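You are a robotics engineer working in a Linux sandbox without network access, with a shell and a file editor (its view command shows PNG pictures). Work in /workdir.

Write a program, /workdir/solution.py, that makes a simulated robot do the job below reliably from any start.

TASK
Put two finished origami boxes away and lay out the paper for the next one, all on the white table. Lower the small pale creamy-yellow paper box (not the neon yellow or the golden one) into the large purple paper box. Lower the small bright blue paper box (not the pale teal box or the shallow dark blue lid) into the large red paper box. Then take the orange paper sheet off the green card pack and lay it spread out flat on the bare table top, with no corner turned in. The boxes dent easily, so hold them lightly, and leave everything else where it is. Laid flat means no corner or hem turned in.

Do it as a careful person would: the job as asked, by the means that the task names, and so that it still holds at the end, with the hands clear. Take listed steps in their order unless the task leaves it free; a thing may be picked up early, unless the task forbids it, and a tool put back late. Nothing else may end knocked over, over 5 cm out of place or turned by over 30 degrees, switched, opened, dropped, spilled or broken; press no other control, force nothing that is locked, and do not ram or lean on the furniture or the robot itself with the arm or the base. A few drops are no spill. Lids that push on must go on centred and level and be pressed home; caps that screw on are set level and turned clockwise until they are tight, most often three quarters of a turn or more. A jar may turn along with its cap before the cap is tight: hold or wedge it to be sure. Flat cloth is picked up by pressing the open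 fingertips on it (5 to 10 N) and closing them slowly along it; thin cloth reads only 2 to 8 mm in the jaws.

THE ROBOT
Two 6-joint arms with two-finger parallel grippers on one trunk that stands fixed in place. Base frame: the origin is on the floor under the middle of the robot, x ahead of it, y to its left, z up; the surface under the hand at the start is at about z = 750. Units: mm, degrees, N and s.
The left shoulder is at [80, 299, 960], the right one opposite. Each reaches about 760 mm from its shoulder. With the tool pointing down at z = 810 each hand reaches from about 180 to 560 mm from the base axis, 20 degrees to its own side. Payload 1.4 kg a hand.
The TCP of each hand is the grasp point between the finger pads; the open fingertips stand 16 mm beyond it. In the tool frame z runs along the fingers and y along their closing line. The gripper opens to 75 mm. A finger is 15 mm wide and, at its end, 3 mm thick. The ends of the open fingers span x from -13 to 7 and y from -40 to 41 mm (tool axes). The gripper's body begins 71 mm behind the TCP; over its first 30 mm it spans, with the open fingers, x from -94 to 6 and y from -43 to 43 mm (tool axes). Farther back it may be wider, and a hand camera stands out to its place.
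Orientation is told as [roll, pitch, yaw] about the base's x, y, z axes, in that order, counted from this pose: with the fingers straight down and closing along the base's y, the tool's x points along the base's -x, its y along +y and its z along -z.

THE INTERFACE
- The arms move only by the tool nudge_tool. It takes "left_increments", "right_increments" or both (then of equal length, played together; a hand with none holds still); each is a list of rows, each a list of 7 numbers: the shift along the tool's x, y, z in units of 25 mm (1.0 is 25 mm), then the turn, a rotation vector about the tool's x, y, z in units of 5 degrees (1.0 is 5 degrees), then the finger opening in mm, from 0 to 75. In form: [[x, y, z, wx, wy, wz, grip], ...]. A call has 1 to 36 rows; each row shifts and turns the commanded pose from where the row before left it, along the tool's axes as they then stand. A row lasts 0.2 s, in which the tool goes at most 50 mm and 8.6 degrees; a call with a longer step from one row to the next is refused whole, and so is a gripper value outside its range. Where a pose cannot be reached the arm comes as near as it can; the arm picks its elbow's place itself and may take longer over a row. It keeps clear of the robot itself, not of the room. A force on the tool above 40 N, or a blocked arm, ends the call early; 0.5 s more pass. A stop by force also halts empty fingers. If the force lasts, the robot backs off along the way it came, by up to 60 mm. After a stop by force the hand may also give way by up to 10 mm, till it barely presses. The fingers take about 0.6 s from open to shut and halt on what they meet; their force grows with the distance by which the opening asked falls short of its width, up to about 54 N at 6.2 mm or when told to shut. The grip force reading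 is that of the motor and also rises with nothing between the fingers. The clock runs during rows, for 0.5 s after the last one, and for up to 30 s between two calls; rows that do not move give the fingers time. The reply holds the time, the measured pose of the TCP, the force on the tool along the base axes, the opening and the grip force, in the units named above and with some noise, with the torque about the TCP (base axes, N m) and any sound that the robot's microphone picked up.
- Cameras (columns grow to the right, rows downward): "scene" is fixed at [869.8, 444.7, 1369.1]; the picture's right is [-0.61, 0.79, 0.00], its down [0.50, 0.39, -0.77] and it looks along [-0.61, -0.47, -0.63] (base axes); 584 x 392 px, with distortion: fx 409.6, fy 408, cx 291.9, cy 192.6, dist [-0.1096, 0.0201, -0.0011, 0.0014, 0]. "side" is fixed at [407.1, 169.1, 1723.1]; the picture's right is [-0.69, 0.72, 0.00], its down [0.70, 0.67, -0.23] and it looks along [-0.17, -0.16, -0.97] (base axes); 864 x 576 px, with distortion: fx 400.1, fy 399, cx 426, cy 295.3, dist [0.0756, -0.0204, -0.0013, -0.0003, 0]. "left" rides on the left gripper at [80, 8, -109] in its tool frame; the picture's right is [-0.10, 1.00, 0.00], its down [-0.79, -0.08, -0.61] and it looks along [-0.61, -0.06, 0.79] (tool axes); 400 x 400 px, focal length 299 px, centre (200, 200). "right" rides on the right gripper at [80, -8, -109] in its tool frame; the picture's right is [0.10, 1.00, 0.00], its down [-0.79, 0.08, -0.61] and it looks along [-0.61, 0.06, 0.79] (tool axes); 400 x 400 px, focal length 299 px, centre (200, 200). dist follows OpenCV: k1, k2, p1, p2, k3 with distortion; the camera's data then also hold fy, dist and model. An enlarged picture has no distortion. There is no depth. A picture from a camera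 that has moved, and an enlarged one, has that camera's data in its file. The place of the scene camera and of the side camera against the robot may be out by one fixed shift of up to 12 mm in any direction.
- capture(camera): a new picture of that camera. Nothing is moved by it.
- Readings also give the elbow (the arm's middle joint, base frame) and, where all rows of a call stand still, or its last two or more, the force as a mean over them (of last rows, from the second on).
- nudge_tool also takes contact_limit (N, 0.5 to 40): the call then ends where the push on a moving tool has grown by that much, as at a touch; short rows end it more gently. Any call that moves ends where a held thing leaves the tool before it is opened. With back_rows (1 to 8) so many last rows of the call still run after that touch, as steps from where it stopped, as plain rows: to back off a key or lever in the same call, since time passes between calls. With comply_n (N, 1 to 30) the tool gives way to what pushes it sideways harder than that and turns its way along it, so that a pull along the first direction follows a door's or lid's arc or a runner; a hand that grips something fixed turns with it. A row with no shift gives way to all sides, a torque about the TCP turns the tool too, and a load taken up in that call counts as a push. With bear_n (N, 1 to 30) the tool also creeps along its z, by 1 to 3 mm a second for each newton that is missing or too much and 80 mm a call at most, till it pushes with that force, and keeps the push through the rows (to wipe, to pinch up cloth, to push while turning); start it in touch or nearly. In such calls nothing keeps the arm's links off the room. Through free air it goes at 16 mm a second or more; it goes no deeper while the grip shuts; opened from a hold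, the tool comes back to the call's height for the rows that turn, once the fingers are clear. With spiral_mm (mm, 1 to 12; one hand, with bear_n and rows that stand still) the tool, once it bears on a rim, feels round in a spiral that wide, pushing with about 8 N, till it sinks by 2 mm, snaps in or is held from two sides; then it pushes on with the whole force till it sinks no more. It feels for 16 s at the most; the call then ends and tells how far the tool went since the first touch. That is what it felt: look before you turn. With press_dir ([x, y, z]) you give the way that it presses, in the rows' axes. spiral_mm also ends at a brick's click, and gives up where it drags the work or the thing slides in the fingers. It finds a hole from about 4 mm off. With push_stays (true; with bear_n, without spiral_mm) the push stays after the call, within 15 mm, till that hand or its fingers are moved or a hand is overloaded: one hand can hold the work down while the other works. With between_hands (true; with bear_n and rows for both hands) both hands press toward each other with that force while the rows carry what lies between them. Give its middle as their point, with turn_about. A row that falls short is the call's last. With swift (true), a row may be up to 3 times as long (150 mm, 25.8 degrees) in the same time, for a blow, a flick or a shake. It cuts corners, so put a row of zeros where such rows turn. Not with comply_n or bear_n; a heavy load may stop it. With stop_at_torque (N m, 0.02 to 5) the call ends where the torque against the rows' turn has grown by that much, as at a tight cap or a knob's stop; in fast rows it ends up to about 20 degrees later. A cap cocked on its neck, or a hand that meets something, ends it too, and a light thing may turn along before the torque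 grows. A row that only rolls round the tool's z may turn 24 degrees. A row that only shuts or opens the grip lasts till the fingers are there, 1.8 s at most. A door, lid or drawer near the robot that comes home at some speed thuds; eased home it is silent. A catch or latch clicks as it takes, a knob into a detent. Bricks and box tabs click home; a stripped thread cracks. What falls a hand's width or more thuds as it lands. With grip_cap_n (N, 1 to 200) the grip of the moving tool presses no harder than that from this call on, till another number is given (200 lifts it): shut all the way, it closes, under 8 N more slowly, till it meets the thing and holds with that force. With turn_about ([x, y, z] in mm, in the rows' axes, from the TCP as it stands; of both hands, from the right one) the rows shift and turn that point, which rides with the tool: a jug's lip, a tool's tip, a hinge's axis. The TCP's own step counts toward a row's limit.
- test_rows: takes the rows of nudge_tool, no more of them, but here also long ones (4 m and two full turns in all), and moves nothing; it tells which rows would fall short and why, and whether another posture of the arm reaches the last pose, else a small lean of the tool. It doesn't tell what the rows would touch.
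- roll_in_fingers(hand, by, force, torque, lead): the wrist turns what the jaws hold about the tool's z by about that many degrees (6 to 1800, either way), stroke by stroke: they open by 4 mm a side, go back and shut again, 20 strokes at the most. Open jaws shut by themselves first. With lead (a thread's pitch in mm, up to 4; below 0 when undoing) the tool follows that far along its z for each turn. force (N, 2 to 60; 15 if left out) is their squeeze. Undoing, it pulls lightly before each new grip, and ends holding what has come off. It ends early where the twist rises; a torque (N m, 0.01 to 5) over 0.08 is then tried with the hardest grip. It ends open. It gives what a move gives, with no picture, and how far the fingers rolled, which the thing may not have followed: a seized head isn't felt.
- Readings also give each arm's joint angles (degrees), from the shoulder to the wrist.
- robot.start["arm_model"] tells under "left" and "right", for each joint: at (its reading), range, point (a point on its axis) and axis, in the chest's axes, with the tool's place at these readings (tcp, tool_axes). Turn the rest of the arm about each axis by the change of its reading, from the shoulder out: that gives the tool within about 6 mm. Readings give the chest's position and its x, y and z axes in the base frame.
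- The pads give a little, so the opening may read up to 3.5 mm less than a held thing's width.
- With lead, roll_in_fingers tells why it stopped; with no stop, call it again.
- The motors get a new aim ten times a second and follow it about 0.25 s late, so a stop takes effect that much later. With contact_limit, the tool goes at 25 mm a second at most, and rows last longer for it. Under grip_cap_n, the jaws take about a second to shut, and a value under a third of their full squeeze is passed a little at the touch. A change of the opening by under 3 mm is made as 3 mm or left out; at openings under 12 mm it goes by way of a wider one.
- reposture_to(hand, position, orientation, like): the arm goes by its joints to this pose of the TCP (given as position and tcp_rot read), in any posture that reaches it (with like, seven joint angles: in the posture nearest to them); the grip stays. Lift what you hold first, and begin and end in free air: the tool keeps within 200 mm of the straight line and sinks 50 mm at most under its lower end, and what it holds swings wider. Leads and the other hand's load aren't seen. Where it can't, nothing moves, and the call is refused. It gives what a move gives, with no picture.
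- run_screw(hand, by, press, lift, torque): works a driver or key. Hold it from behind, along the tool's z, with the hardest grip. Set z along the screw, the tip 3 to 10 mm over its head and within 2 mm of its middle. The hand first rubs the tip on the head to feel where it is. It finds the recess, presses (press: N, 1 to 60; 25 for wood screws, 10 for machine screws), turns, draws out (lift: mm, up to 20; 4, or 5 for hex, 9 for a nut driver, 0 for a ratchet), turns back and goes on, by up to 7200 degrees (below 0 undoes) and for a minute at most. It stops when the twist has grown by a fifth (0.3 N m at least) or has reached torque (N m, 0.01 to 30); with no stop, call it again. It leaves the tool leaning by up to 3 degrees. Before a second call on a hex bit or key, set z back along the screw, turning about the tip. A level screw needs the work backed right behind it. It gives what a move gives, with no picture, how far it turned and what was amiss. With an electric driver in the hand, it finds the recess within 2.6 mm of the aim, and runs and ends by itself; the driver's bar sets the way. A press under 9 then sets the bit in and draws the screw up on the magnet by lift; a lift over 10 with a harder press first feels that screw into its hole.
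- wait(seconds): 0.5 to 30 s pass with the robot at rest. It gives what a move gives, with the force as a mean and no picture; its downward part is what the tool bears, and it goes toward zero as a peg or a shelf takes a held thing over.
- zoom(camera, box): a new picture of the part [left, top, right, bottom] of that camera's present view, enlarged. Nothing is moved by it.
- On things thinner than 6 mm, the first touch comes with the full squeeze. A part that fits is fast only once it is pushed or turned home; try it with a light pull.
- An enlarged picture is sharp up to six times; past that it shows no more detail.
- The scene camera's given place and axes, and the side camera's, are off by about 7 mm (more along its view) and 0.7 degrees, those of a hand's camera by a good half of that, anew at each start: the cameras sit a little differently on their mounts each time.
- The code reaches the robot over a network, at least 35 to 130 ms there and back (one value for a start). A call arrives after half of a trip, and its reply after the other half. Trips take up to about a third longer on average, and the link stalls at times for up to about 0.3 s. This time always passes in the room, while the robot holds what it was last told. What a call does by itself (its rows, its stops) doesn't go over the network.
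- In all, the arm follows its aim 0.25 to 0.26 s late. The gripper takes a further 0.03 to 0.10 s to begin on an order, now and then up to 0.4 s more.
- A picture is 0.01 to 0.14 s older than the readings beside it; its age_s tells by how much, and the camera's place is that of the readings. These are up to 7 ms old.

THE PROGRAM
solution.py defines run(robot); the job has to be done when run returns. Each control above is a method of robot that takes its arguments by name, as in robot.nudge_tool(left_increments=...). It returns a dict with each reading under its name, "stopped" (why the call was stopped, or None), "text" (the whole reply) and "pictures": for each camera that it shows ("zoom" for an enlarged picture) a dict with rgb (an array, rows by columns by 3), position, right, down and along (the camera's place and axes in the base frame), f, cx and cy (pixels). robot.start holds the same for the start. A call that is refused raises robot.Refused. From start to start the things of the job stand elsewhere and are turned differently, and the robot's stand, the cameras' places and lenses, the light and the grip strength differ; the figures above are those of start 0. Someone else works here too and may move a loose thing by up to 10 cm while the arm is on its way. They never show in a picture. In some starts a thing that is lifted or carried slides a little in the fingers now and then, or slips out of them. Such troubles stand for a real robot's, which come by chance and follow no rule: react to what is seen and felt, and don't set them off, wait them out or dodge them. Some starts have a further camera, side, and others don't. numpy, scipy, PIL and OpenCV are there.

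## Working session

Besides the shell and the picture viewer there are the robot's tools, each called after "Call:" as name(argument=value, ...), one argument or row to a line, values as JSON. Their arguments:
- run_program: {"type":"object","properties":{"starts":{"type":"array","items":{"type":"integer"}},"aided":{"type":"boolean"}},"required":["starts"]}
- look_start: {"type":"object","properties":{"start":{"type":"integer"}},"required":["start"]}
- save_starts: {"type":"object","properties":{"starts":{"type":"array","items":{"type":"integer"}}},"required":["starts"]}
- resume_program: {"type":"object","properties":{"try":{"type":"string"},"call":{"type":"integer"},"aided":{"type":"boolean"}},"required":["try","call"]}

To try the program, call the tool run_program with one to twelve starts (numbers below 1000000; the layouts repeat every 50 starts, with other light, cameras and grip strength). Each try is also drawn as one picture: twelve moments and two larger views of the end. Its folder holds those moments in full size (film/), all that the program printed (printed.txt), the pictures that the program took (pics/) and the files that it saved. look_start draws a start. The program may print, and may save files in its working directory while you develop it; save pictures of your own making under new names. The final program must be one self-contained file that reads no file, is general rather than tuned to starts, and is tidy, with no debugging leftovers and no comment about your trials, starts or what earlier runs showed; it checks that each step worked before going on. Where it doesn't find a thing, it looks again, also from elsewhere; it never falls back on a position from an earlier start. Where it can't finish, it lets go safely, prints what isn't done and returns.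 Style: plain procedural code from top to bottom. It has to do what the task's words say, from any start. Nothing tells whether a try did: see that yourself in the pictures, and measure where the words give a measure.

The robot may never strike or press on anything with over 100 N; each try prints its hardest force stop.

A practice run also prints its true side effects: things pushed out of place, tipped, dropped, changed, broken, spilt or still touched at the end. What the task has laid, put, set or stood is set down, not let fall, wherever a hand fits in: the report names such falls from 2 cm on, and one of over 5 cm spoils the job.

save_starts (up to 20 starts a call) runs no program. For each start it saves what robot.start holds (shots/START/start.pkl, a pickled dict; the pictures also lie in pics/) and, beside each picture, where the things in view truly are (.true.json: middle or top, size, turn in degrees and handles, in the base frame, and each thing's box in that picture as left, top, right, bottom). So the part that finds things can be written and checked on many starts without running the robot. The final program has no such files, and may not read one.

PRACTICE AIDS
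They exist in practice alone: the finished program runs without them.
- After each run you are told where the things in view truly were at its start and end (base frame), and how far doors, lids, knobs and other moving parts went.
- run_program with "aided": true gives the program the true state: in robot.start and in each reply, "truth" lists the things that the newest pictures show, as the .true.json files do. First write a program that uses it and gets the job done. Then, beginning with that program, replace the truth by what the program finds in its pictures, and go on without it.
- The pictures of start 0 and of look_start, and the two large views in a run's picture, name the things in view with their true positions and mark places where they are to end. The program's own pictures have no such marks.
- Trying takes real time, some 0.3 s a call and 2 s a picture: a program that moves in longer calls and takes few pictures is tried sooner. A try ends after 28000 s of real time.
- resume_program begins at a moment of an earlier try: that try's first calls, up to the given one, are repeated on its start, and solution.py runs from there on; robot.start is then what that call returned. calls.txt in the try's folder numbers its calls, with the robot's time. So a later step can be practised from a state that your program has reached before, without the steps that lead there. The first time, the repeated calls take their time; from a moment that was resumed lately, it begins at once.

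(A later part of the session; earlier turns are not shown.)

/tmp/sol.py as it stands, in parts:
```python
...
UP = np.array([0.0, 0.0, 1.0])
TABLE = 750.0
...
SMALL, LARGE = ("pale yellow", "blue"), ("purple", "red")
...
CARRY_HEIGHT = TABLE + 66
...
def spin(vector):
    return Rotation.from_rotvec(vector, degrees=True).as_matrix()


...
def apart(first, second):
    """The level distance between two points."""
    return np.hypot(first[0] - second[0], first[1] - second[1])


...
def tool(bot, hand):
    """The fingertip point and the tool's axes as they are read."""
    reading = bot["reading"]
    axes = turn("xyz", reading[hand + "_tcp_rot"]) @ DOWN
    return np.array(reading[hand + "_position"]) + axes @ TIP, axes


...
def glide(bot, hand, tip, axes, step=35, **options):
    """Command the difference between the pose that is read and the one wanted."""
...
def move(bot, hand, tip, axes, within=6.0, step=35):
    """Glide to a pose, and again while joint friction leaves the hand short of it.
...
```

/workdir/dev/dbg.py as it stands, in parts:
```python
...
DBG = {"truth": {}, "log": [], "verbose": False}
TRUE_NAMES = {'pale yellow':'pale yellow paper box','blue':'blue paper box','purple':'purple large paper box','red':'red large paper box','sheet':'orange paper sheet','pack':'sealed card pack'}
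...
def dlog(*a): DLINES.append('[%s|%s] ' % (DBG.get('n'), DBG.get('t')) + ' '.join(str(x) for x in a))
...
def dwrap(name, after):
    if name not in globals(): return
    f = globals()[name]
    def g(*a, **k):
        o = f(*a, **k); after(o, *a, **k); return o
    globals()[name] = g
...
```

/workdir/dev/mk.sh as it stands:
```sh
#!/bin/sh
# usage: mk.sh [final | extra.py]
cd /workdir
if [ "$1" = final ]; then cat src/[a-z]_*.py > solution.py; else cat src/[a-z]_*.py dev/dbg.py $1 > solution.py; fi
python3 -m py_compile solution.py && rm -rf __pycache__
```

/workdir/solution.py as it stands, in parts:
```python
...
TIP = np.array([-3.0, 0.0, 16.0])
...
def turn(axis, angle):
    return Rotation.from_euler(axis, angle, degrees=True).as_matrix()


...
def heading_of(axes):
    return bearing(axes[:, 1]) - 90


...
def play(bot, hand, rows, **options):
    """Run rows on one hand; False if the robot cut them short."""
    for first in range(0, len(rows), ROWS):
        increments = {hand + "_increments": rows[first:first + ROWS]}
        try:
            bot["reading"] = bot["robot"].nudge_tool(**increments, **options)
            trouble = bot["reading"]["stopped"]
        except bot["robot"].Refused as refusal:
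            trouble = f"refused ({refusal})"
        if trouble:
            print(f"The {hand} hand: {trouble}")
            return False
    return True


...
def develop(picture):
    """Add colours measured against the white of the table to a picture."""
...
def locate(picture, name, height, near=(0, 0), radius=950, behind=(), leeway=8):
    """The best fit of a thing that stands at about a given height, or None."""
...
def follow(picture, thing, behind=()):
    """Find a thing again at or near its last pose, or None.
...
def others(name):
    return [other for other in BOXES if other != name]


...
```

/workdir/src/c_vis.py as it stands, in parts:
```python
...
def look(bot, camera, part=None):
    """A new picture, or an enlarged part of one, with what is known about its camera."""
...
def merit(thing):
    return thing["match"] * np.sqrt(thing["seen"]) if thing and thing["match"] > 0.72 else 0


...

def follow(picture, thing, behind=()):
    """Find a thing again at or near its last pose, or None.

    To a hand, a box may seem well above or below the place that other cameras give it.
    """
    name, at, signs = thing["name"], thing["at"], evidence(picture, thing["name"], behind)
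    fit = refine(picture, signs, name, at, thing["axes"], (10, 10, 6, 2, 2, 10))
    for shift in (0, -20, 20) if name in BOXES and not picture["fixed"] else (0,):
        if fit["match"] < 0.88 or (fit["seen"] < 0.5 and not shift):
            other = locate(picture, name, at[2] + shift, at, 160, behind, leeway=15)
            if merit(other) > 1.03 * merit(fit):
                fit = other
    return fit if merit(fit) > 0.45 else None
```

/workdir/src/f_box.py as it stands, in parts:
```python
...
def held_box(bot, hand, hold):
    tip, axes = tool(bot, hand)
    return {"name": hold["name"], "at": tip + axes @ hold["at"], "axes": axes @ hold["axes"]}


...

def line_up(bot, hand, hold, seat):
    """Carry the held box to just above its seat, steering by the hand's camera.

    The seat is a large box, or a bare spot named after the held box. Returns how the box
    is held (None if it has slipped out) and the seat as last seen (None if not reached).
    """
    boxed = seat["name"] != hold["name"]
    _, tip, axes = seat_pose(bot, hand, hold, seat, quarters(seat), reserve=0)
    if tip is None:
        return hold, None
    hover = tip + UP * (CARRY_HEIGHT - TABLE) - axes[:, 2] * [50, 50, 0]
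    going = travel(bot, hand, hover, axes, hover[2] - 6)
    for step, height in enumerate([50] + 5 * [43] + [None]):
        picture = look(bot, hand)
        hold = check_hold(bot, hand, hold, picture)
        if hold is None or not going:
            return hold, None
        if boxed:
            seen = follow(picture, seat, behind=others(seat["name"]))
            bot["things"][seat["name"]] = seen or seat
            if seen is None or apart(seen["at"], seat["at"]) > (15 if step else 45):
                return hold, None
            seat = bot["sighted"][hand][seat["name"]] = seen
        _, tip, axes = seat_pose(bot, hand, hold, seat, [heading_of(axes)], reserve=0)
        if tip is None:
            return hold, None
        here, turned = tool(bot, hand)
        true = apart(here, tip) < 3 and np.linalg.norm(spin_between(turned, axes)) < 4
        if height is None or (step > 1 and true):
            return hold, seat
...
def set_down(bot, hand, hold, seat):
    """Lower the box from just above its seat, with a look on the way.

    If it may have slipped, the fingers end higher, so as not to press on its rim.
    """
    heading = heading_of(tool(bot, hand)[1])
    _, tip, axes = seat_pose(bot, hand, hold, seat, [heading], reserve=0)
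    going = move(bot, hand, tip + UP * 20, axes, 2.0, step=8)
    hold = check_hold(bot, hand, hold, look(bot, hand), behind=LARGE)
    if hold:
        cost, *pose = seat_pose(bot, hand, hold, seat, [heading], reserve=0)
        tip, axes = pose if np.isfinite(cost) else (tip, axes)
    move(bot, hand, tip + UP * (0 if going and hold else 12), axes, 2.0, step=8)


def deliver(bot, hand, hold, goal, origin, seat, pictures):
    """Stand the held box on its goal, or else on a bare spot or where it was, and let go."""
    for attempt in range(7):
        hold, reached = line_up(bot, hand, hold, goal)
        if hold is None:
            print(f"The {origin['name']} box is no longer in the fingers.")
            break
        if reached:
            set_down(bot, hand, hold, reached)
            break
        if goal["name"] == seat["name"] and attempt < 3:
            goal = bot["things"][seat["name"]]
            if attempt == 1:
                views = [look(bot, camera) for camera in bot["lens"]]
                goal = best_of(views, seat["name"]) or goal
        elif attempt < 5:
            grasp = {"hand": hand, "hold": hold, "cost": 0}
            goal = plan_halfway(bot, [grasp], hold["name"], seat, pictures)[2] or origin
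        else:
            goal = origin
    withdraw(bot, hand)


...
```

View /workdir/dev/c.png

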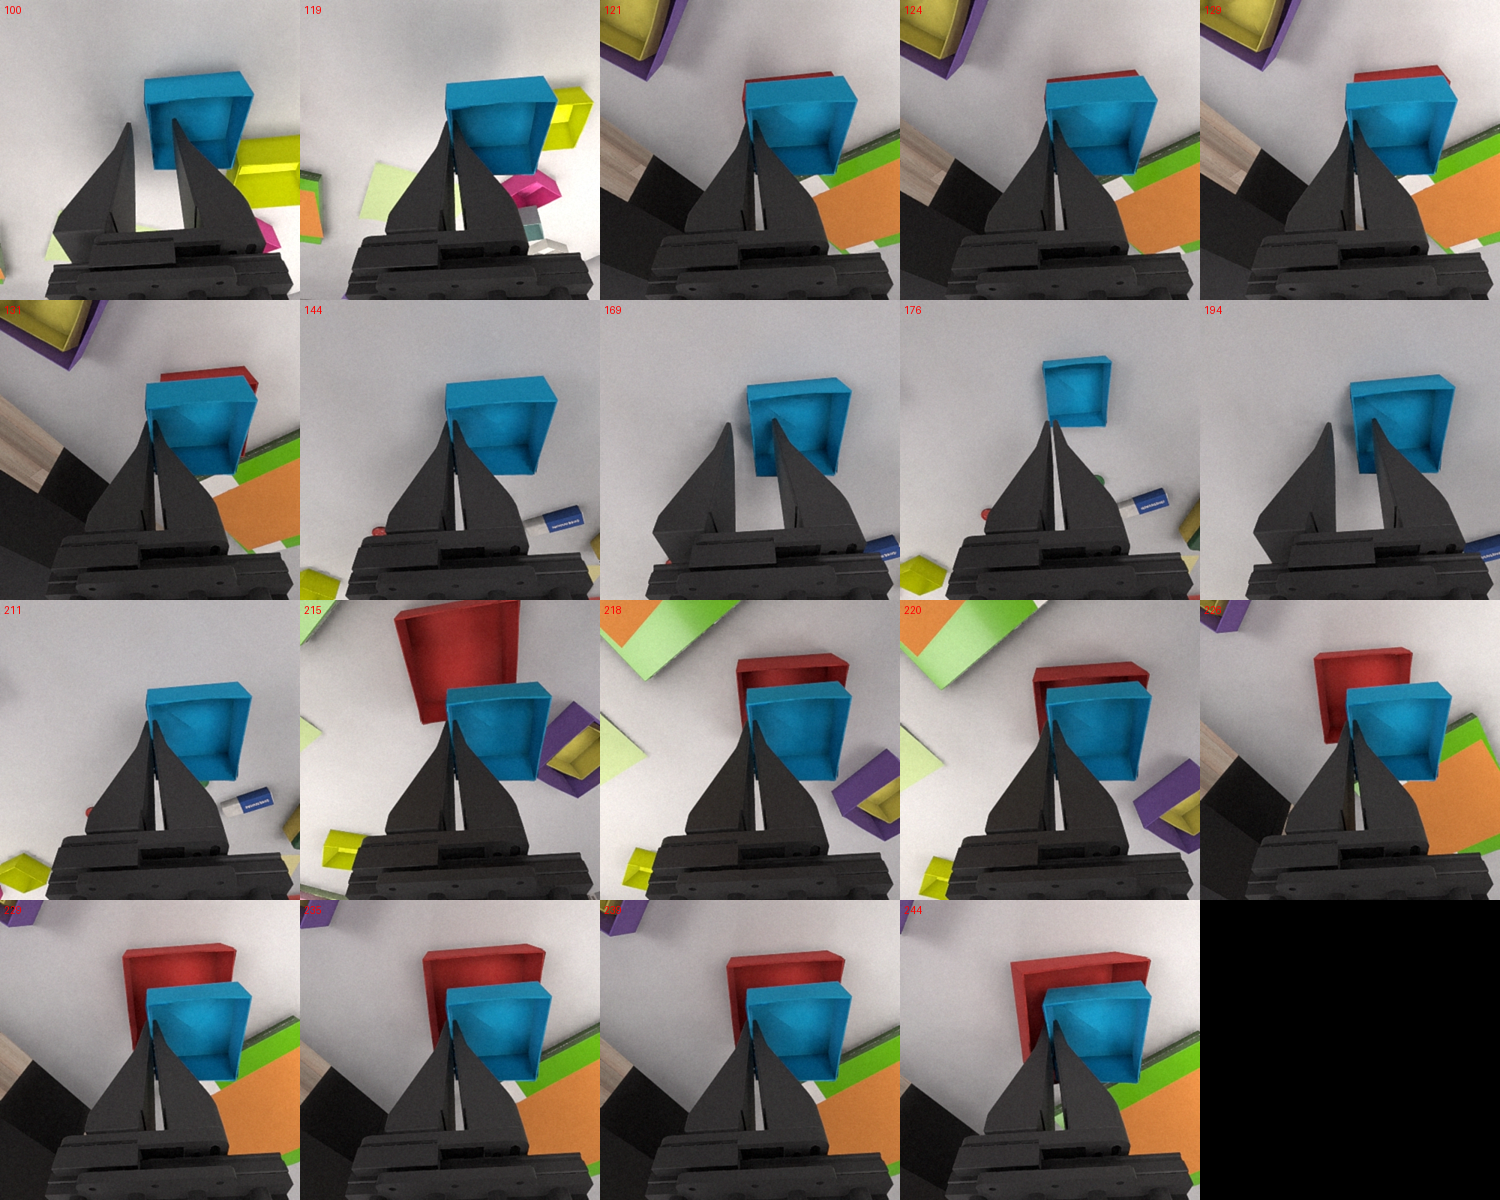

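```bash
cd /workdir && cp dev/final_v1.py solution.py; cat runs/056_start6027/pics/215_left.json | tr -d ' \n' | cut -c1-400; echo; cat > dev/o6027.py <<'E'
import sys,json,numpy as np
sys.path.insert(0,'dev')
from final_v1 import *
from PIL import Image
np.set_printoptions(precision=1,suppress=True,linewidth=200)
def load(n,run='056_start6027',cam='left'):
    j=json.load(open(f'runs/{run}/pics/{n:03d}_{cam}.json'))
    p={k:(np.array(v) if isinstance(v,list) else v) for k,v in j.items()}
    p['rgb']=np.array(Image.open(f'runs/{run}/pics/{n:03d}_{cam}.png').convert('RGB'))
    p=develop(p); p['fixed']=False
    return p
p0=load(0)
import pickle,glob
C=np.array([[-0.10,1,0],[-0.79,-0.08,-0.61],[-0.61,-0.06,0.79]]).T
U,_,V=np.linalg.svd(C); C=U@V
def toolof(p):
    axes=p['axes']@C.T
    return p['position']-axes@np.array([80,8,-109])+axes@TIP,axes
def d(t): return 'None' if t is None else '%s yaw %.0f up %s m %.2f s %.2f'%(t['at'],(heading_of(t['axes'])+45)%90-45,np.degrees(t['axes'][:2,2]),t['match'],t['seen'])
if __name__=='__main__':
  seat={'name':'red','at':np.array([358.3,124.4,741.8]),'axes':turn('z',-31)}
  for n in (215,218,220,226,229,235,239,244):
    p=load(n); tip,axes=toolof(p)
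    p['position']=p['position']-axes@np.array([.7,.6,1.2])
    s=follow(p,seat,behind=others('red'))
    b=locate(p,'blue',tip[2]-5,tip,100,leeway=20)
    print(n,'tip',tip,'head %.0f'%heading_of(axes),'z',np.degrees(axes[:2,2]),'| red',d(s),'| blue',d(b))
    seat=s or seat
E
python3 dev/o6027.py; sed -n 190,220p runs/056_start6027/calls.txt | tr '\n' ';' | sed 's/nudge_tool/n/g'
```

```text
{"position":[334.0,51.5,945.6],"right":[-0.8102,0.586,-0.0116],"down":[0.4712,0.6629,0.5819],"along":[0.3487,0.4661,-0.8132],"f":299.4,"cx":200.0,"cy":200.0,"age_s":0.103}

215 tip [381.2 114.6 817.7] head 60 z [-0.7 -2.1] | red [356.2  90.4 754.4] yaw -27 up [-1.   3.1] m 0.99 s 0.81 | blue [357.9 127.7 812.4] yaw -32 up [-0.7 -2. ] m 0.97 s 0.83
218 tip [378.   79.6 813.2] head 64 z [-0.8 -8.1] | red [354.4  90.4 753.6] yaw -28 up [-1.5  4.1] m 0.95 s 0.31 | blue [353.8  90.5 807.1] yaw -28 up [-0.8  0.8] m 0.96 s 0.83
220 tip [375.3  79.6 805.3] head 64 z [-0.8 -9.4] | red None | blue [350.9  90.5 798.9] yaw -28 up [-0.3  1.2] m 0.96 s 0.83
226 tip [333.7  97.  830. ] head -116 z [4.4 1.7] | red [346.8  88.7 748.9] yaw -28 up [-1.5  5.1] m 0.97 s 0.56 | blue [357.3  86.6 827.4] yaw -28 up [-0.5  1.8] m 0.96 s 0.83
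229 tip [323.2  99.2 807.1] head -115 z [4.3 0.2] | red [346.2  91.  748.8] yaw -28 up [-1.2  5.5] m 0.97 s 0.47 | blue [346.8  88.9 804.6] yaw -27 up [-0.4  2.8] m 0.96 s 0.83
235 tip [323.2 101.2 795.9] head -116 z [3.7 0.5] | red [347.5  93.8 749.4] yaw -27 up [-1.1  5.6] m 0.96 s 0.42 | blue [346.9  90.7 793.2] yaw -27 up [-0.1  2.8] m 0.96 s 0.83
239 tip [324.6 105.5 799.1] head -116 z [3.7 0.7] | red [347.9  93.  749.7] yaw -27 up [-1.1  5.6] m 0.96 s 0.36 | blue [348.2  95.2 796.5] yaw -28 up [0.1 2.7] m 0.96 s 0.83
244 tip [330.1  98.5 778.2] head -116 z [5.1 0.1] | red [348.6  93.3 753.6] yaw -28 up [0.6 6.1] m 0.95 s 0.35 | blue [353.4  89.4 779.3] yaw -26 up [-1.   3.7] m 0.96 s 0.82
190 236.4 s n;191 236.5 s capture;192 237.8 s n;193 238.8 s n;194 246.6 s n;195 254.4 s n;196 254.4 s capture;197 256.7 s n;198 257.7 s n;199 257.8 s capture;200 259.0 s n;201 260.2 s n;202 261.2 s n;203 262.2 s n;204 262.3 s capture;205 263.3 s n;206 264.3 s n;207 265.3 s n;208 265.4 s capture;209 267.3 s n;210 268.7 s n;211 270.1 s n;212 271.2 s n;213 271.3 s capture;214 273.2 s n;215 274.8 s n;216 276.4 s n;217 277.5 s n;218 278.3 s n;219 281.3 s n;220 284.3 s n;
```

```bash
cd /workdir && cat > dev/x_probe.py <<'E'

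def run(robot):
    r = robot.start
    print(r['left_position'], r['left_force'], r['left_joint angles'])
    robot.capture(camera='left')
    robot.zoom(camera='side', box=[330, 200, 530, 400])
E
cat src/[a-z]_*.py dev/x_probe.py > solution.py
```

```text
(no output)
```

Call:
resume_program(
  try="056_start6027",
  call=212,
)

```text
start 6027: the program ran to its end; ended at 271 s after 2 calls; force stops 0; side effects: box blue is still touched; picture: runs/058_start6027/film.png
truly, at the start (base frame, mm): pale yellow paper box middle [602.0, 231.0, 788.0], turned -65.0 degrees; purple large paper box middle [317.0, 256.0, 768.0], turned 109.0 degrees; blue paper box middle [566.0, 233.0, 763.0], turned -64.0 degrees; red large paper box middle [355.0, 107.0, 768.0], turned -31.0 degrees; orange paper sheet middle [360.0, -80.0, 763.0], its own corners [[280.0, -10.0, 763.0], [290.0, -160.0, 763.0], [440.0, -150.0, 763.0], [430.0, 0.0, 763.0]], 100% lying open; white craft table top [490.0, 0.0, 750.0], turned -90.0 degrees; sealed card pack middle [360.0, -80.0, 756.0], turned -90.0 degrees; coat button middle [530.0, 360.0, 752.0], turned -61.0 degrees; coat button middle [505.0, 420.0, 752.0], turned -24.0 degrees; coat button middle [490.0, 500.0, 752.0], turned -19.0 degrees; coat button middle [570.0, 410.0, 752.0], turned -77.0 degrees; coat button middle [540.0, 470.0, 752.0], turned -40.0 degrees; pale green paper sheet middle [570.0, 0.0, 751.0], its own corners [[498.0, 78.0, 752.0], [492.0, -72.0, 754.0], [641.0, -78.0, 750.0], [648.0, 72.0, 750.0]], 100% lying open; coat button middle [610.0, 360.0, 752.0], turned -3.0 degrees; coat button middle [600.0, 465.0, 752.0], turned -56.0 degrees; neon yellow paper box middle [646.0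, 212.0, 763.0], turned -62.0 degrees
truly, at the end (base frame, mm): pale yellow paper box middle [314.0, 255.0, 764.0], turned -158.0 degrees; purple large paper box middle [319.0, 257.0, 768.0], turned 108.0 degrees; blue paper box middle [365.0, 97.0, 793.0], turned -118.0 degrees; red large paper box middle [360.0, 106.0, 777.0], turned -32.0 degrees; orange paper sheet middle [360.0, -80.0, 763.0], its own corners [[280.0, -10.0, 763.0], [290.0, -160.0, 763.0], [440.0, -150.0, 763.0], [430.0, 0.0, 763.0]], 100% lying open; white craft table top [490.0, 0.0, 750.0], turned -90.0 degrees; sealed card pack middle [360.0, -80.0, 756.0], turned -90.0 degrees; pale green paper sheet middle [570.0, 0.0, 751.0], its own corners [[498.0, 78.0, 752.0], [492.0, -72.0, 754.0], [641.0, -78.0, 750.0], [648.0, 72.0, 750.0]], 100% lying open; coat button middle [530.0, 360.0, 752.0], turned -61.0 degrees; neon yellow paper box middle [645.0, 212.0, 763.0], turned -62.0 degrees; coat button middle [505.0, 420.0, 752.0], turned -24.0 degrees; hot pink paper box middle [698.0, 109.0, 763.0], turned -107.0 degrees; coat button middle [610.0, 360.0, 752.0], turned -3.0 degrees; pale teal paper box middle [711.0, 62.0, 788.0], turned -48.0 degrees; coat button middle [570.0, 410.0, 752.0], turned -77.0 degrees; green paper box middle [709.0, 18.0, 763.0], turned -121.0 degrees
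[330.0, 102.5, 794.8] [2.1, -2.1, 3.9] [45.2, 26.6, 0.0, 117.5, 32.3, 93.8, -70.5]
```

Call:
resume_program(
  try="056_start6027",
  call=217,
)

```text
start 6027: the program ran to its end; ended at 278 s after 2 calls; force stops 0; side effects: stored red broken; box blue is still touched; picture: runs/059_start6027/film.png
truly, at the start (base frame, mm): pale yellow paper box middle [602.0, 231.0, 788.0], turned -65.0 degrees; purple large paper box middle [317.0, 256.0, 768.0], turned 109.0 degrees; blue paper box middle [566.0, 233.0, 763.0], turned -64.0 degrees; red large paper box middle [355.0, 107.0, 768.0], turned -31.0 degrees; orange paper sheet middle [360.0, -80.0, 763.0], its own corners [[280.0, -10.0, 763.0], [290.0, -160.0, 763.0], [440.0, -150.0, 763.0], [430.0, 0.0, 763.0]], 100% lying open; white craft table top [490.0, 0.0, 750.0], turned -90.0 degrees; sealed card pack middle [360.0, -80.0, 756.0], turned -90.0 degrees; coat button middle [530.0, 360.0, 752.0], turned -61.0 degrees; coat button middle [505.0, 420.0, 752.0], turned -24.0 degrees; coat button middle [490.0, 500.0, 752.0], turned -19.0 degrees; coat button middle [570.0, 410.0, 752.0], turned -77.0 degrees; coat button middle [540.0, 470.0, 752.0], turned -40.0 degrees; pale green paper sheet middle [570.0, 0.0, 751.0], its own corners [[498.0, 78.0, 752.0], [492.0, -72.0, 754.0], [641.0, -78.0, 750.0], [648.0, 72.0, 750.0]], 100% lying open; coat button middle [610.0, 360.0, 752.0], turned -3.0 degrees; coat button middle [600.0, 465.0, 752.0], turned -56.0 degrees; neon yellow paper box middle [646.0, 212.0, 763.0], turned -62.0 degrees
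truly, at the end (base frame, mm): pale yellow paper box middle [314.0, 255.0, 764.0], turned -158.0 degrees; purple large paper box middle [319.0, 257.0, 768.0], turned 108.0 degrees; blue paper box middle [365.0, 98.0, 782.0], turned -118.0 degrees; red large paper box middle [360.0, 106.0, 774.0], turned -32.0 degrees; orange paper sheet middle [360.0, -80.0, 763.0], its own corners [[280.0, -10.0, 763.0], [290.0, -160.0, 763.0], [440.0, -150.0, 763.0], [430.0, 0.0, 763.0]], 100% lying open; white craft table top [490.0, 0.0, 750.0], turned -90.0 degrees; sealed card pack middle [360.0, -80.0, 756.0], turned -90.0 degrees; pale green paper sheet middle [570.0, 0.0, 751.0], its own corners [[498.0, 78.0, 752.0], [492.0, -72.0, 754.0], [641.0, -78.0, 750.0], [648.0, 72.0, 750.0]], 100% lying open; coat button middle [530.0, 360.0, 752.0], turned -61.0 degrees; neon yellow paper box middle [645.0, 212.0, 763.0], turned -62.0 degrees; coat button middle [505.0, 420.0, 752.0], turned -24.0 degrees; hot pink paper box middle [698.0, 109.0, 763.0], turned -107.0 degrees; coat button middle [610.0, 360.0, 752.0], turned -3.0 degrees; pale teal paper box middle [711.0, 62.0, 788.0], turned -48.0 degrees; coat button middle [570.0, 410.0, 752.0], turned -77.0 degrees; green paper box middle [709.0, 18.0, 763.0], turned -121.0 degrees
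[329.5, 105.5, 773.7] [-5.0, -1.3, 25.4] [46.0, 31.0, 0.0, 117.4, 29.9, 96.0, -69.5]
```

```bash
cd /workdir && cp dev/final_v1.py solution.py; sed -n 217,232p runs/056_start6027/calls.txt | tr '\n' ';' | sed 's/nudge_tool/n/g'
```

```text
217 277.5 s n;218 278.3 s n;219 281.3 s n;220 284.3 s n;221 285.9 s n;222 286.9 s n;223 288.7 s n;224 296.0 s n;225 296.1 s capture;226 296.2 s capture;227 296.7 s zoom;228 296.8 s zoom;229 297.1 s zoom;230 297.2 s zoom;231 297.6 s capture;232 297.7 s capture;
```

```bash
cd /workdir && cp -r src dev/src_v1 && python3 - <<'E'
import re
p='src/f_box.py'; s=open(p).read()
s=s.replace('''def line_up(bot, hand, hold, seat):
    """Carry the held box to just above its seat, steering by the hand's camera.

    The seat is a large box, or a bare spot named after the held box. Returns how the box
    is held (None if it has slipped out) and the seat as last seen (None if not reached).
    """''','''def plumb(seat, box):
    """Where a seat lies for the arm that holds a box over it.

    The table is level, so the tilt that the hand sees in the seat is the play of its own wrist.
    """
    swing = spin(np.degrees(np.cross(seat["axes"][:, 2], UP)))
    return dict(seat, at=box["at"] + swing @ (seat["at"] - box["at"]))


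def line_up(bot, hand, hold, seat, higher):
    """Carry the held box to just above its seat, steering by the hand's camera.

    The seat is a large box, or a bare spot named after the held box; from higher up, less of
    it is hidden at the first look. Returns how the box is held (None if it has slipped out)
    and the seat as last seen (None if not reached).
    """''')
s=s.replace('''    hover = tip + UP * (CARRY_HEIGHT - TABLE) - axes[:, 2] * [50, 50, 0]
''','''    hover = tip + UP * (CARRY_HEIGHT - TABLE + higher) - axes[:, 2] * [50, 50, 0]
''')
s=s.replace('''            seen = follow(picture, seat, behind=others(seat["name"]))
            bot["things"][seat["name"]] = seen or seat
            if seen is None or apart(seen["at"], seat["at"]) > (15 if step else 45):
''','''            seen = follow(picture, seat, others(seat["name"]), least=0.35 if step else 0.45)
            seen = seen and plumb(seen, held_box(bot, hand, hold))
            bot["things"][seat["name"]] = seen or seat
            if seen is None or apart(seen["at"], seat["at"]) > (15 if step else 45):
''')
s=s.replace("hold, reached = line_up(bot, hand, hold, goal)","hold, reached = line_up(bot, hand, hold, goal, (0, 35, 70, 35, 0, 0, 0)[attempt])")
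s=s.replace("    going = move(bot, hand, tip + UP * 20, axes, 2.0, step=8)\n    hold = check_hold","    going = glide(bot, hand, tip + UP * 20, axes, 8)\n    hold = check_hold")
open(p,'w').write(s)
p='src/c_vis.py'; s=open(p).read()
s=s.replace("def follow(picture, thing, behind=()):","def follow(picture, thing, behind=(), least=0.45):").replace("return fit if merit(fit) > 0.45 else None","return fit if merit(fit) > least else None")
open(p,'w').write(s)
E
tail -22 dev/dbg.py; cat > dev/x_box.py <<'E'

# boxes only, with a log of the descent
def lay_sheet(bot): return True
def d_glide(o, bot, hand, tip, axes, step=35, **k):
    if step <= 8 and not k:
        here = tool(bot, hand)[0]; out = (here - bot['arm'][hand]['foot']) * [1, 1, 0]; out /= np.linalg.norm(out); e = here - tip
        dlog('     glide z %.0f rad %.1f tan %.1f dz %.1f Fz %.1f' % (tip[2], e @ out, e @ np.cross(UP, out), e[2], bot['reading'][hand + '_force'][2]), '' if o else 'STOP')
dwrap('glide', d_glide)
_check = check_hold
def check_hold(bot, hand, hold, picture, behind=()):
    o = _check(bot, hand, hold, picture, behind)
    large = LARGE[SMALL.index(hold['name'])]
    a, b = (DBG['truth'].get(TRUE_NAMES[n]) for n in (hold['name'], large))
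    seat = bot['things'].get(large)
    if o and a and b and seat and apart(a['centre'], b['centre']) < 40:
        box = held_box(bot, hand, o)
        seen = follow(picture, seat, others(large), least=0.2)
        est = None if seen is None else (box['at'] - seen['at'], box['at'] - plumb(seen, box)['at'], np.degrees(seen['axes'][:2, 2]), np.array([seen['match'], seen['seen']]) * 100)
        dlog('OFFSET', 'LOW' if behind else 'top', 'true', np.subtract(a['centre'], b['centre']) + [0, 0, 5], 'tilt', b['tilt'], 'kept', box['at'] - seat['at'], 'naive/plumb', est)
    return o
E
sh dev/mk.sh dev/x_box.py
```

```text
dwrap('plan_move', lambda o, bot, box, *a: dlog('PLAN', box['name'], o[0] and '%s h %.0f side %d lean %d cost %.2f' % (o[0]['hand'], wrap(o[0]['heading']), o[0]['side'], o[0]['lean'], o[0]['cost']), o[1] and (o[1]['name'], o[1]['at'])))
dwrap('approach', lambda o, *a: dlog('APPROACH', o[0] is not None, o[1]))
dwrap('lift', lambda o, *a: dlog('LIFT', 'ok' if o else 'FAILED'))
dwrap('plan_stroke', lambda o, bot, maps, sheet: dlog('STROKE', o and (o['hand'], round(heading_of(o['axes'])), round(tilt_of(-o['axes'])), o['points'][0], o['points'][-1], len(o['points']), int(o['cost']))))
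dwrap('sight_sheet', lambda o, pic, *a: (dlog('sight #%d' % (len(DBG['log']) - 1), pic['camera'], dthing(o[0]), '|', dthing(o[1])), d_fit(pic, o[0]), d_fit(pic, o[1])))
dwrap('surroundings', lambda o, pics, sheet, pack: (dlog('MAP room', o['room'][36, 36], 'best', o['room'].max()), DBG['log'][-1].update(map=(table_map(pics, lattice(sheet['at'] * [1, 1, 0] + UP * TABLE, 0, 3, 140)), sheet, pack))))
dwrap('glide', lambda o, bot, hand, tip, axes, *a, **k: k.get('bear_n') and dlog('    drag', tip, 'at', tool(bot, hand)[0], bot['reading'][hand + '_tcp_rot'], bot['reading'][hand + '_force']))
dwrap('look_inside', lambda o, bot, n, seat: dlog('STOWED', bool(o[0]), bool(o[1]), dtrue(n)))
dwrap('tap_down', lambda o, bot, seat: dlog('=== TAP'))
dwrap('inspect', lambda o, bot, s: dlog('=== INSPECT', o, dtrue('sheet')))
dwrap('stow', lambda o, bot, n, l: dlog('=== STOW', n, o))
dwrap('lay_sheet', lambda o, bot: dlog('=== SHEET', o))
dwrap('line_up', lambda o, *a: dlog('LOWER', o[1] is not None, 'held' if o[0] else 'SLIPPED'))
dwrap('contents', lambda o, pic, n, seat: (dlog('INSIDE', o and '%.2f %.3f' % o), pic['entry'].update(inside=(n, seat))))
dwrap('calibrate_hands', lambda o, bot: dlog('mount', bot['mount']))
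_run = run
def run(robot):
    for t in robot.start.get('truth', []): DBG['truth'][t['name']] = t
    DBG['n'] = 0
    try: globals().get('dev_run', _run)(Spy(robot))
    finally:
        pickle.dump(DBG['log'], open('log.pkl', 'wb')); open('dbg.txt', 'w').write('\n'.join(DLINES) + '\n')
```

Call:
run_program(
  starts=[6027,5019,5035,5008,5046],
  aided=true,
)

```text
start 6027: the program ran to its end; ended at 134 s after 102 calls; force stops 0; side effects: none; picture: runs/060_start6027/film.png
truly, at the start (base frame, mm): pale yellow paper box middle [602.0, 231.0, 788.0], turned -65.0 degrees; purple large paper box middle [317.0, 256.0, 768.0], turned 109.0 degrees; blue paper box middle [566.0, 233.0, 763.0], turned -64.0 degrees; red large paper box middle [355.0, 107.0, 768.0], turned -31.0 degrees; orange paper sheet middle [360.0, -80.0, 763.0], its own corners [[280.0, -10.0, 763.0], [290.0, -160.0, 763.0], [440.0, -150.0, 763.0], [430.0, 0.0, 763.0]], 100% lying open; white craft table top [490.0, 0.0, 750.0], turned -90.0 degrees; sealed card pack middle [360.0, -80.0, 756.0], turned -90.0 degrees; coat button middle [530.0, 360.0, 752.0], turned -61.0 degrees; coat button middle [505.0, 420.0, 752.0], turned -24.0 degrees; coat button middle [490.0, 500.0, 752.0], turned -19.0 degrees; coat button middle [570.0, 410.0, 752.0], turned -77.0 degrees; coat button middle [540.0, 470.0, 752.0], turned -40.0 degrees; pale green paper sheet middle [570.0, 0.0, 751.0], its own corners [[498.0, 78.0, 752.0], [492.0, -72.0, 754.0], [641.0, -78.0, 750.0], [648.0, 72.0, 750.0]], 100% lying open; coat button middle [610.0, 360.0, 752.0], turned -3.0 degrees; coat button middle [600.0, 465.0, 752.0], turned -56.0 degrees; neon yellow paper box middle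 [646.0, 212.0, 763.0], turned -62.0 degrees
truly, at the end (base frame, mm): pale yellow paper box middle [313.0, 256.0, 764.0], turned -160.0 degrees; purple large paper box middle [318.0, 257.0, 768.0], turned 109.0 degrees; blue paper box middle [355.0, 107.0, 764.0], turned -29.0 degrees; red large paper box middle [353.0, 104.0, 768.0], turned -30.0 degrees; orange paper sheet middle [360.0, -80.0, 763.0], its own corners [[280.0, -10.0, 763.0], [290.0, -160.0, 763.0], [440.0, -150.0, 763.0], [430.0, 0.0, 763.0]], 100% lying open; white craft table top [490.0, 0.0, 750.0], turned -90.0 degrees; coat button middle [490.0, 500.0, 752.0], turned -19.0 degrees; coat button middle [505.0, 420.0, 752.0], turned -24.0 degrees; coat button middle [530.0, 360.0, 752.0], turned -61.0 degrees; coat button middle [540.0, 470.0, 752.0], turned -40.0 degrees; eraser middle [530.0, 560.0, 756.0], turned -70.0 degrees; coat button middle [570.0, 410.0, 752.0], turned -77.0 degrees

start 5019: the program ran to its end; ended at 258 s after 186 calls; force stops 0; side effects: none; picture: runs/060_start5019/film.png
truly, at the start (base frame, mm): pale yellow paper box middle [589.0, -332.0, 788.0], turned -110.0 degrees; purple large paper box middle [626.0, 15.0, 768.0], turned 21.0 degrees; blue paper box middle [565.0, -306.0, 763.0], turned -109.0 degrees; red large paper box middle [452.0, -32.0, 768.0], turned -177.0 degrees; orange paper sheet middle [198.0, -382.0, 763.0], its own corners [[191.0, -276.0, 763.0], [92.0, -389.0, 763.0], [205.0, -488.0, 763.0], [304.0, -374.0, 763.0]], 100% lying open; white craft table top [346.0, -417.0, 750.0], turned -135.0 degrees; sealed card pack middle [198.0, -382.0, 756.0], turned -135.0 degrees; pale green paper sheet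 middle [403.0, -473.0, 751.0], its own corners [[407.0, -367.0, 752.0], [297.0, -469.0, 754.0], [398.0, -579.0, 750.0], [509.0, -478.0, 750.0]], 100% lying open; pale teal paper box middle [546.0, -529.0, 788.0], turned -93.0 degrees; green paper box middle [514.0, -559.0, 763.0], turned -166.0 degrees; golden yellow paper box middle [440.0, -627.0, 763.0], turned -180.0 degrees; hot pink paper box middle [571.0, -487.0, 763.0], turned -152.0 degrees; neon yellow paper box middle [606.0, -377.0, 763.0], turned -107.0 degrees; bone folder middle [194.0, -697.0, 753.0], turned -51.0 degrees
truly, at the end (base frame, mm): pale yellow paper box middle [620.0, 18.0, 764.0], turned -68.0 degrees; purple large paper box middle [617.0, 16.0, 768.0], turned 25.0 degrees; blue paper box middle [451.0, -38.0, 764.0], turned -88.0 degrees; red large paper box middle [449.0, -33.0, 768.0], turned -177.0 degrees; orange paper sheet middle [198.0, -382.0, 763.0], its own corners [[191.0, -276.0, 763.0], [92.0, -389.0, 763.0], [205.0, -488.0, 763.0], [304.0, -374.0, 763.0]], 100% lying open; white craft table top [346.0, -417.0, 750.0], turned -135.0 degrees; sealed card pack middle [198.0, -382.0, 756.0], turned -135.0 degrees; pale green paper sheet middle [403.0, -473.0, 751.0], its own corners [[407.0, -367.0, 752.0], [297.0, -469.0, 754.0], [398.0, -579.0, 750.0], [509.0, -478.0, 750.0]], 100% lying open; bone folder middle [194.0, -697.0, 753.0], turned -51.0 degrees; golden yellow paper box middle [440.0, -627.0, 763.0], turned -180.0 degrees; pale teal paper box middle [546.0, -529.0, 788.0], turned -93.0 degrees; green paper box middle [514.0, -559.0, 763.0], turned -166.0 degrees; hot pink paper box middle [571.0, -487.0, 763.0], turned -152.0 degrees

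start 5035: the program ran to its end; ended at 124 s after 90 calls; force stops 0; side effects: none; picture: runs/060_start5035/film.png
truly, at the start (base frame, mm): pale yellow paper box middle [624.0, -226.0, 788.0], turned -110.0 degrees; purple large paper box middle [468.0, 110.0, 768.0], turned 101.0 degrees; blue paper box middle [600.0, -200.0, 763.0], turned -109.0 degrees; red large paper box middle [469.0, -64.0, 768.0], turned -136.0 degrees; orange paper sheet middle [233.0, -276.0, 763.0], its own corners [[226.0, -170.0, 763.0], [128.0, -283.0, 763.0], [241.0, -382.0, 763.0], [339.0, -268.0, 763.0]], 100% lying open; white craft table top [382.0, -311.0, 750.0], turned -135.0 degrees; sealed card pack middle [233.0, -276.0, 756.0], turned -135.0 degrees; pale green paper sheet middle [438.0, -367.0, 751.0], its own corners [[443.0, -261.0, 752.0], [332.0, -363.0, 754.0], [434.0, -473.0, 750.0], [544.0, -372.0, 750.0]], 100% lying open; pale teal paper box middle [582.0, -423.0, 788.0], turned -93.0 degrees; neon yellow paper box middle [642.0, -271.0, 763.0], turned -107.0 degrees; green paper box middle [549.0, -453.0, 763.0], turned -166.0 degrees; hot pink paper box middle [606.0, -381.0, 763.0], turned -152.0 degrees; golden yellow paper box middle [476.0, -521.0, 763.0], turned -180.0 degrees; coat button middle [665.0, -85.0, 752.0], turned -106.0 degrees; bone folder middle [230.0, -590.0, 753.0], turned -51.0 degrees
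truly, at the end (base frame, mm): pale yellow paper box middle [465.0, 110.0, 764.0], turned -84.0 degrees; purple large paper box middle [468.0, 109.0, 768.0], turned 101.0 degrees; blue paper box middle [467.0, -65.0, 764.0], turned -47.0 degrees; red large paper box middle [470.0, -69.0, 768.0], turned -134.0 degrees; orange paper sheet middle [233.0, -276.0, 763.0], its own corners [[226.0, -170.0, 763.0], [128.0, -283.0, 763.0], [241.0, -382.0, 763.0], [339.0, -268.0, 763.0]], 100% lying open; white craft table top [382.0, -311.0, 750.0], turned -135.0 degrees; bone folder middle [230.0, -590.0, 753.0], turned -51.0 degrees; sealed card pack middle [233.0, -276.0, 756.0], turned -135.0 degrees; pale green paper sheet middle [438.0, -367.0, 751.0], its own corners [[443.0, -261.0, 752.0], [332.0, -363.0, 754.0], [434.0, -473.0, 750.0], [544.0, -372.0, 750.0]], 100% lying open; golden yellow paper box middle [476.0, -521.0, 763.0], turned -180.0 degrees; rubber stamp middle [318.0, -742.0, 789.0], turned -125.0 degrees; green paper box middle [549.0, -453.0, 763.0], turned -166.0 degrees; pale teal paper box middle [582.0, -423.0, 788.0], turned -93.0 degrees
The right hand: stopped in row 1 (right hand): the held thing left the tool; the commanded pose is now the measured one

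start 5008: the program ran to its end; ended at 125 s after 93 calls; force stops 0; side effects: none; picture: runs/060_start5008/film.png
truly, at the start (base frame, mm): pale yellow paper box middle [652.0, 231.0, 788.0], turned -65.0 degrees; purple large paper box middle [320.0, 408.0, 768.0], turned -8.0 degrees; blue paper box middle [616.0, 233.0, 763.0], turned -64.0 degrees; red large paper box middle [441.0, 251.0, 768.0], turned 147.0 degrees; orange paper sheet middle [410.0, -80.0, 763.0], its own corners [[330.0, -10.0, 763.0], [340.0, -160.0, 763.0], [490.0, -150.0, 763.0], [480.0, 0.0, 763.0]], 100% lying open; white craft table top [540.0, 0.0, 750.0], turned -90.0 degrees; sealed card pack middle [410.0, -80.0, 756.0], turned -90.0 degrees; coat button middle [555.0, 420.0, 752.0], turned -24.0 degrees; coat button middle [580.0, 360.0, 752.0], turned -61.0 degrees; coat button middle [540.0, 500.0, 752.0], turned -19.0 degrees; coat button middle [590.0, 470.0, 752.0], turned -40.0 degrees; coat button middle [620.0, 410.0, 752.0], turned -77.0 degrees; eraser middle [580.0, 560.0, 756.0], turned -70.0 degrees; coat button middle [660.0, 360.0, 752.0], turned -3.0 degrees; pale green paper sheet middle [620.0, 0.0, 751.0], its own corners [[548.0, 78.0, 752.0], [542.0, -72.0, 754.0], [691.0, -78.0, 750.0], [698.0, 72.0, 750.0]], 100% lying open; coat button middle [650.0, 465.0, 752.0], turned -56.0 degrees
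truly, at the end (base frame, mm): pale yellow paper box middle [318.0, 406.0, 764.0], turned -9.0 degrees; purple large paper box middle [315.0, 407.0, 768.0], turned -11.0 degrees; blue paper box middle [435.0, 250.0, 764.0], turned -30.0 degrees; red large paper box middle [435.0, 253.0, 768.0], turned 145.0 degrees; orange paper sheet middle [410.0, -80.0, 763.0], its own corners [[330.0, -10.0, 763.0], [340.0, -160.0, 763.0], [490.0, -150.0, 763.0], [480.0, 0.0, 763.0]], 100% lying open; white craft table top [540.0, 0.0, 750.0], turned -90.0 degrees; coat button middle [540.0, 500.0, 752.0], turned -19.0 degrees; coat button middle [555.0, 420.0, 752.0], turned -24.0 degrees

start 5046: the program ran to its end; ended at 211 s after 155 calls; force stops 0; side effects: none; picture: runs/060_start5046/film.png
truly, at the start (base frame, mm): pale yellow paper box middle [554.0, -226.0, 788.0], turned -110.0 degrees; purple large paper box middle [566.0, 234.0, 768.0], turned -110.0 degrees; blue paper box middle [530.0, -200.0, 763.0], turned -109.0 degrees; red large paper box middle [356.0, -34.0, 768.0], turned 80.0 degrees; orange paper sheet middle [163.0, -276.0, 763.0], its own corners [[155.0, -170.0, 763.0], [57.0, -283.0, 763.0], [170.0, -382.0, 763.0], [268.0, -268.0, 763.0]], 100% lying open; white craft table top [311.0, -311.0, 750.0], turned -135.0 degrees; pale green paper sheet middle [367.0, -367.0, 751.0], its own corners [[372.0, -261.0, 752.0], [262.0, -363.0, 754.0], [363.0, -473.0, 750.0], [473.0, -372.0, 750.0]], 100% lying open; sealed card pack middle [163.0, -276.0, 756.0], turned -135.0 degrees; pale teal paper box middle [511.0, -423.0, 788.0], turned -93.0 degrees; neon yellow paper box middle [571.0, -271.0, 763.0], turned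 -107.0 degrees; hot pink paper box middle [536.0, -381.0, 763.0], turned -152.0 degrees; green paper box middle [478.0, -453.0, 763.0], turned -166.0 degrees; golden yellow paper box middle [405.0, -521.0, 763.0], turned -180.0 degrees; coat button middle [594.0, -85.0, 752.0], turned -106.0 degrees; coat button middle [651.0, -141.0, 752.0], turned -48.0 degrees; coat button middle [619.0, -25.0, 752.0], turned -69.0 degrees
truly, at the end (base frame, mm): pale yellow paper box middle [564.0, 231.0, 764.0], turned -21.0 degrees; purple large paper box middle [562.0, 234.0, 768.0], turned -112.0 degrees; blue paper box middle [355.0, -36.0, 764.0], turned -100.0 degrees; red large paper box middle [353.0, -33.0, 768.0], turned 82.0 degrees; orange paper sheet middle [163.0, -276.0, 763.0], its own corners [[155.0, -170.0, 763.0], [57.0, -283.0, 763.0], [170.0, -382.0, 763.0], [268.0, -268.0, 763.0]], 100% lying open; white craft table top [311.0, -311.0, 750.0], turned -135.0 degrees; pale green paper sheet middle [367.0, -367.0, 751.0], its own corners [[372.0, -261.0, 752.0], [262.0, -363.0, 754.0], [363.0, -473.0, 750.0], [473.0, -372.0, 750.0]], 100% lying open; golden yellow paper box middle [405.0, -521.0, 763.0], turned -180.0 degrees; sealed card pack middle [163.0, -276.0, 756.0], turned -135.0 degrees; bone folder middle [159.0, -590.0, 753.0], turned -51.0 degrees; pale teal paper box middle [511.0, -423.0, 788.0], turned -93.0 degrees; green paper box middle [478.0, -453.0, 763.0], turned -166.0 degrees; hot pink paper box middle [536.0, -381.0, 763.0], turned -152.0 degrees; rubber stamp middle [248.0, -742.0, 789.0], turned -125.0 degrees; white paper lid middle [530.0, -615.0, 759.0], turned -144.0 degrees
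```

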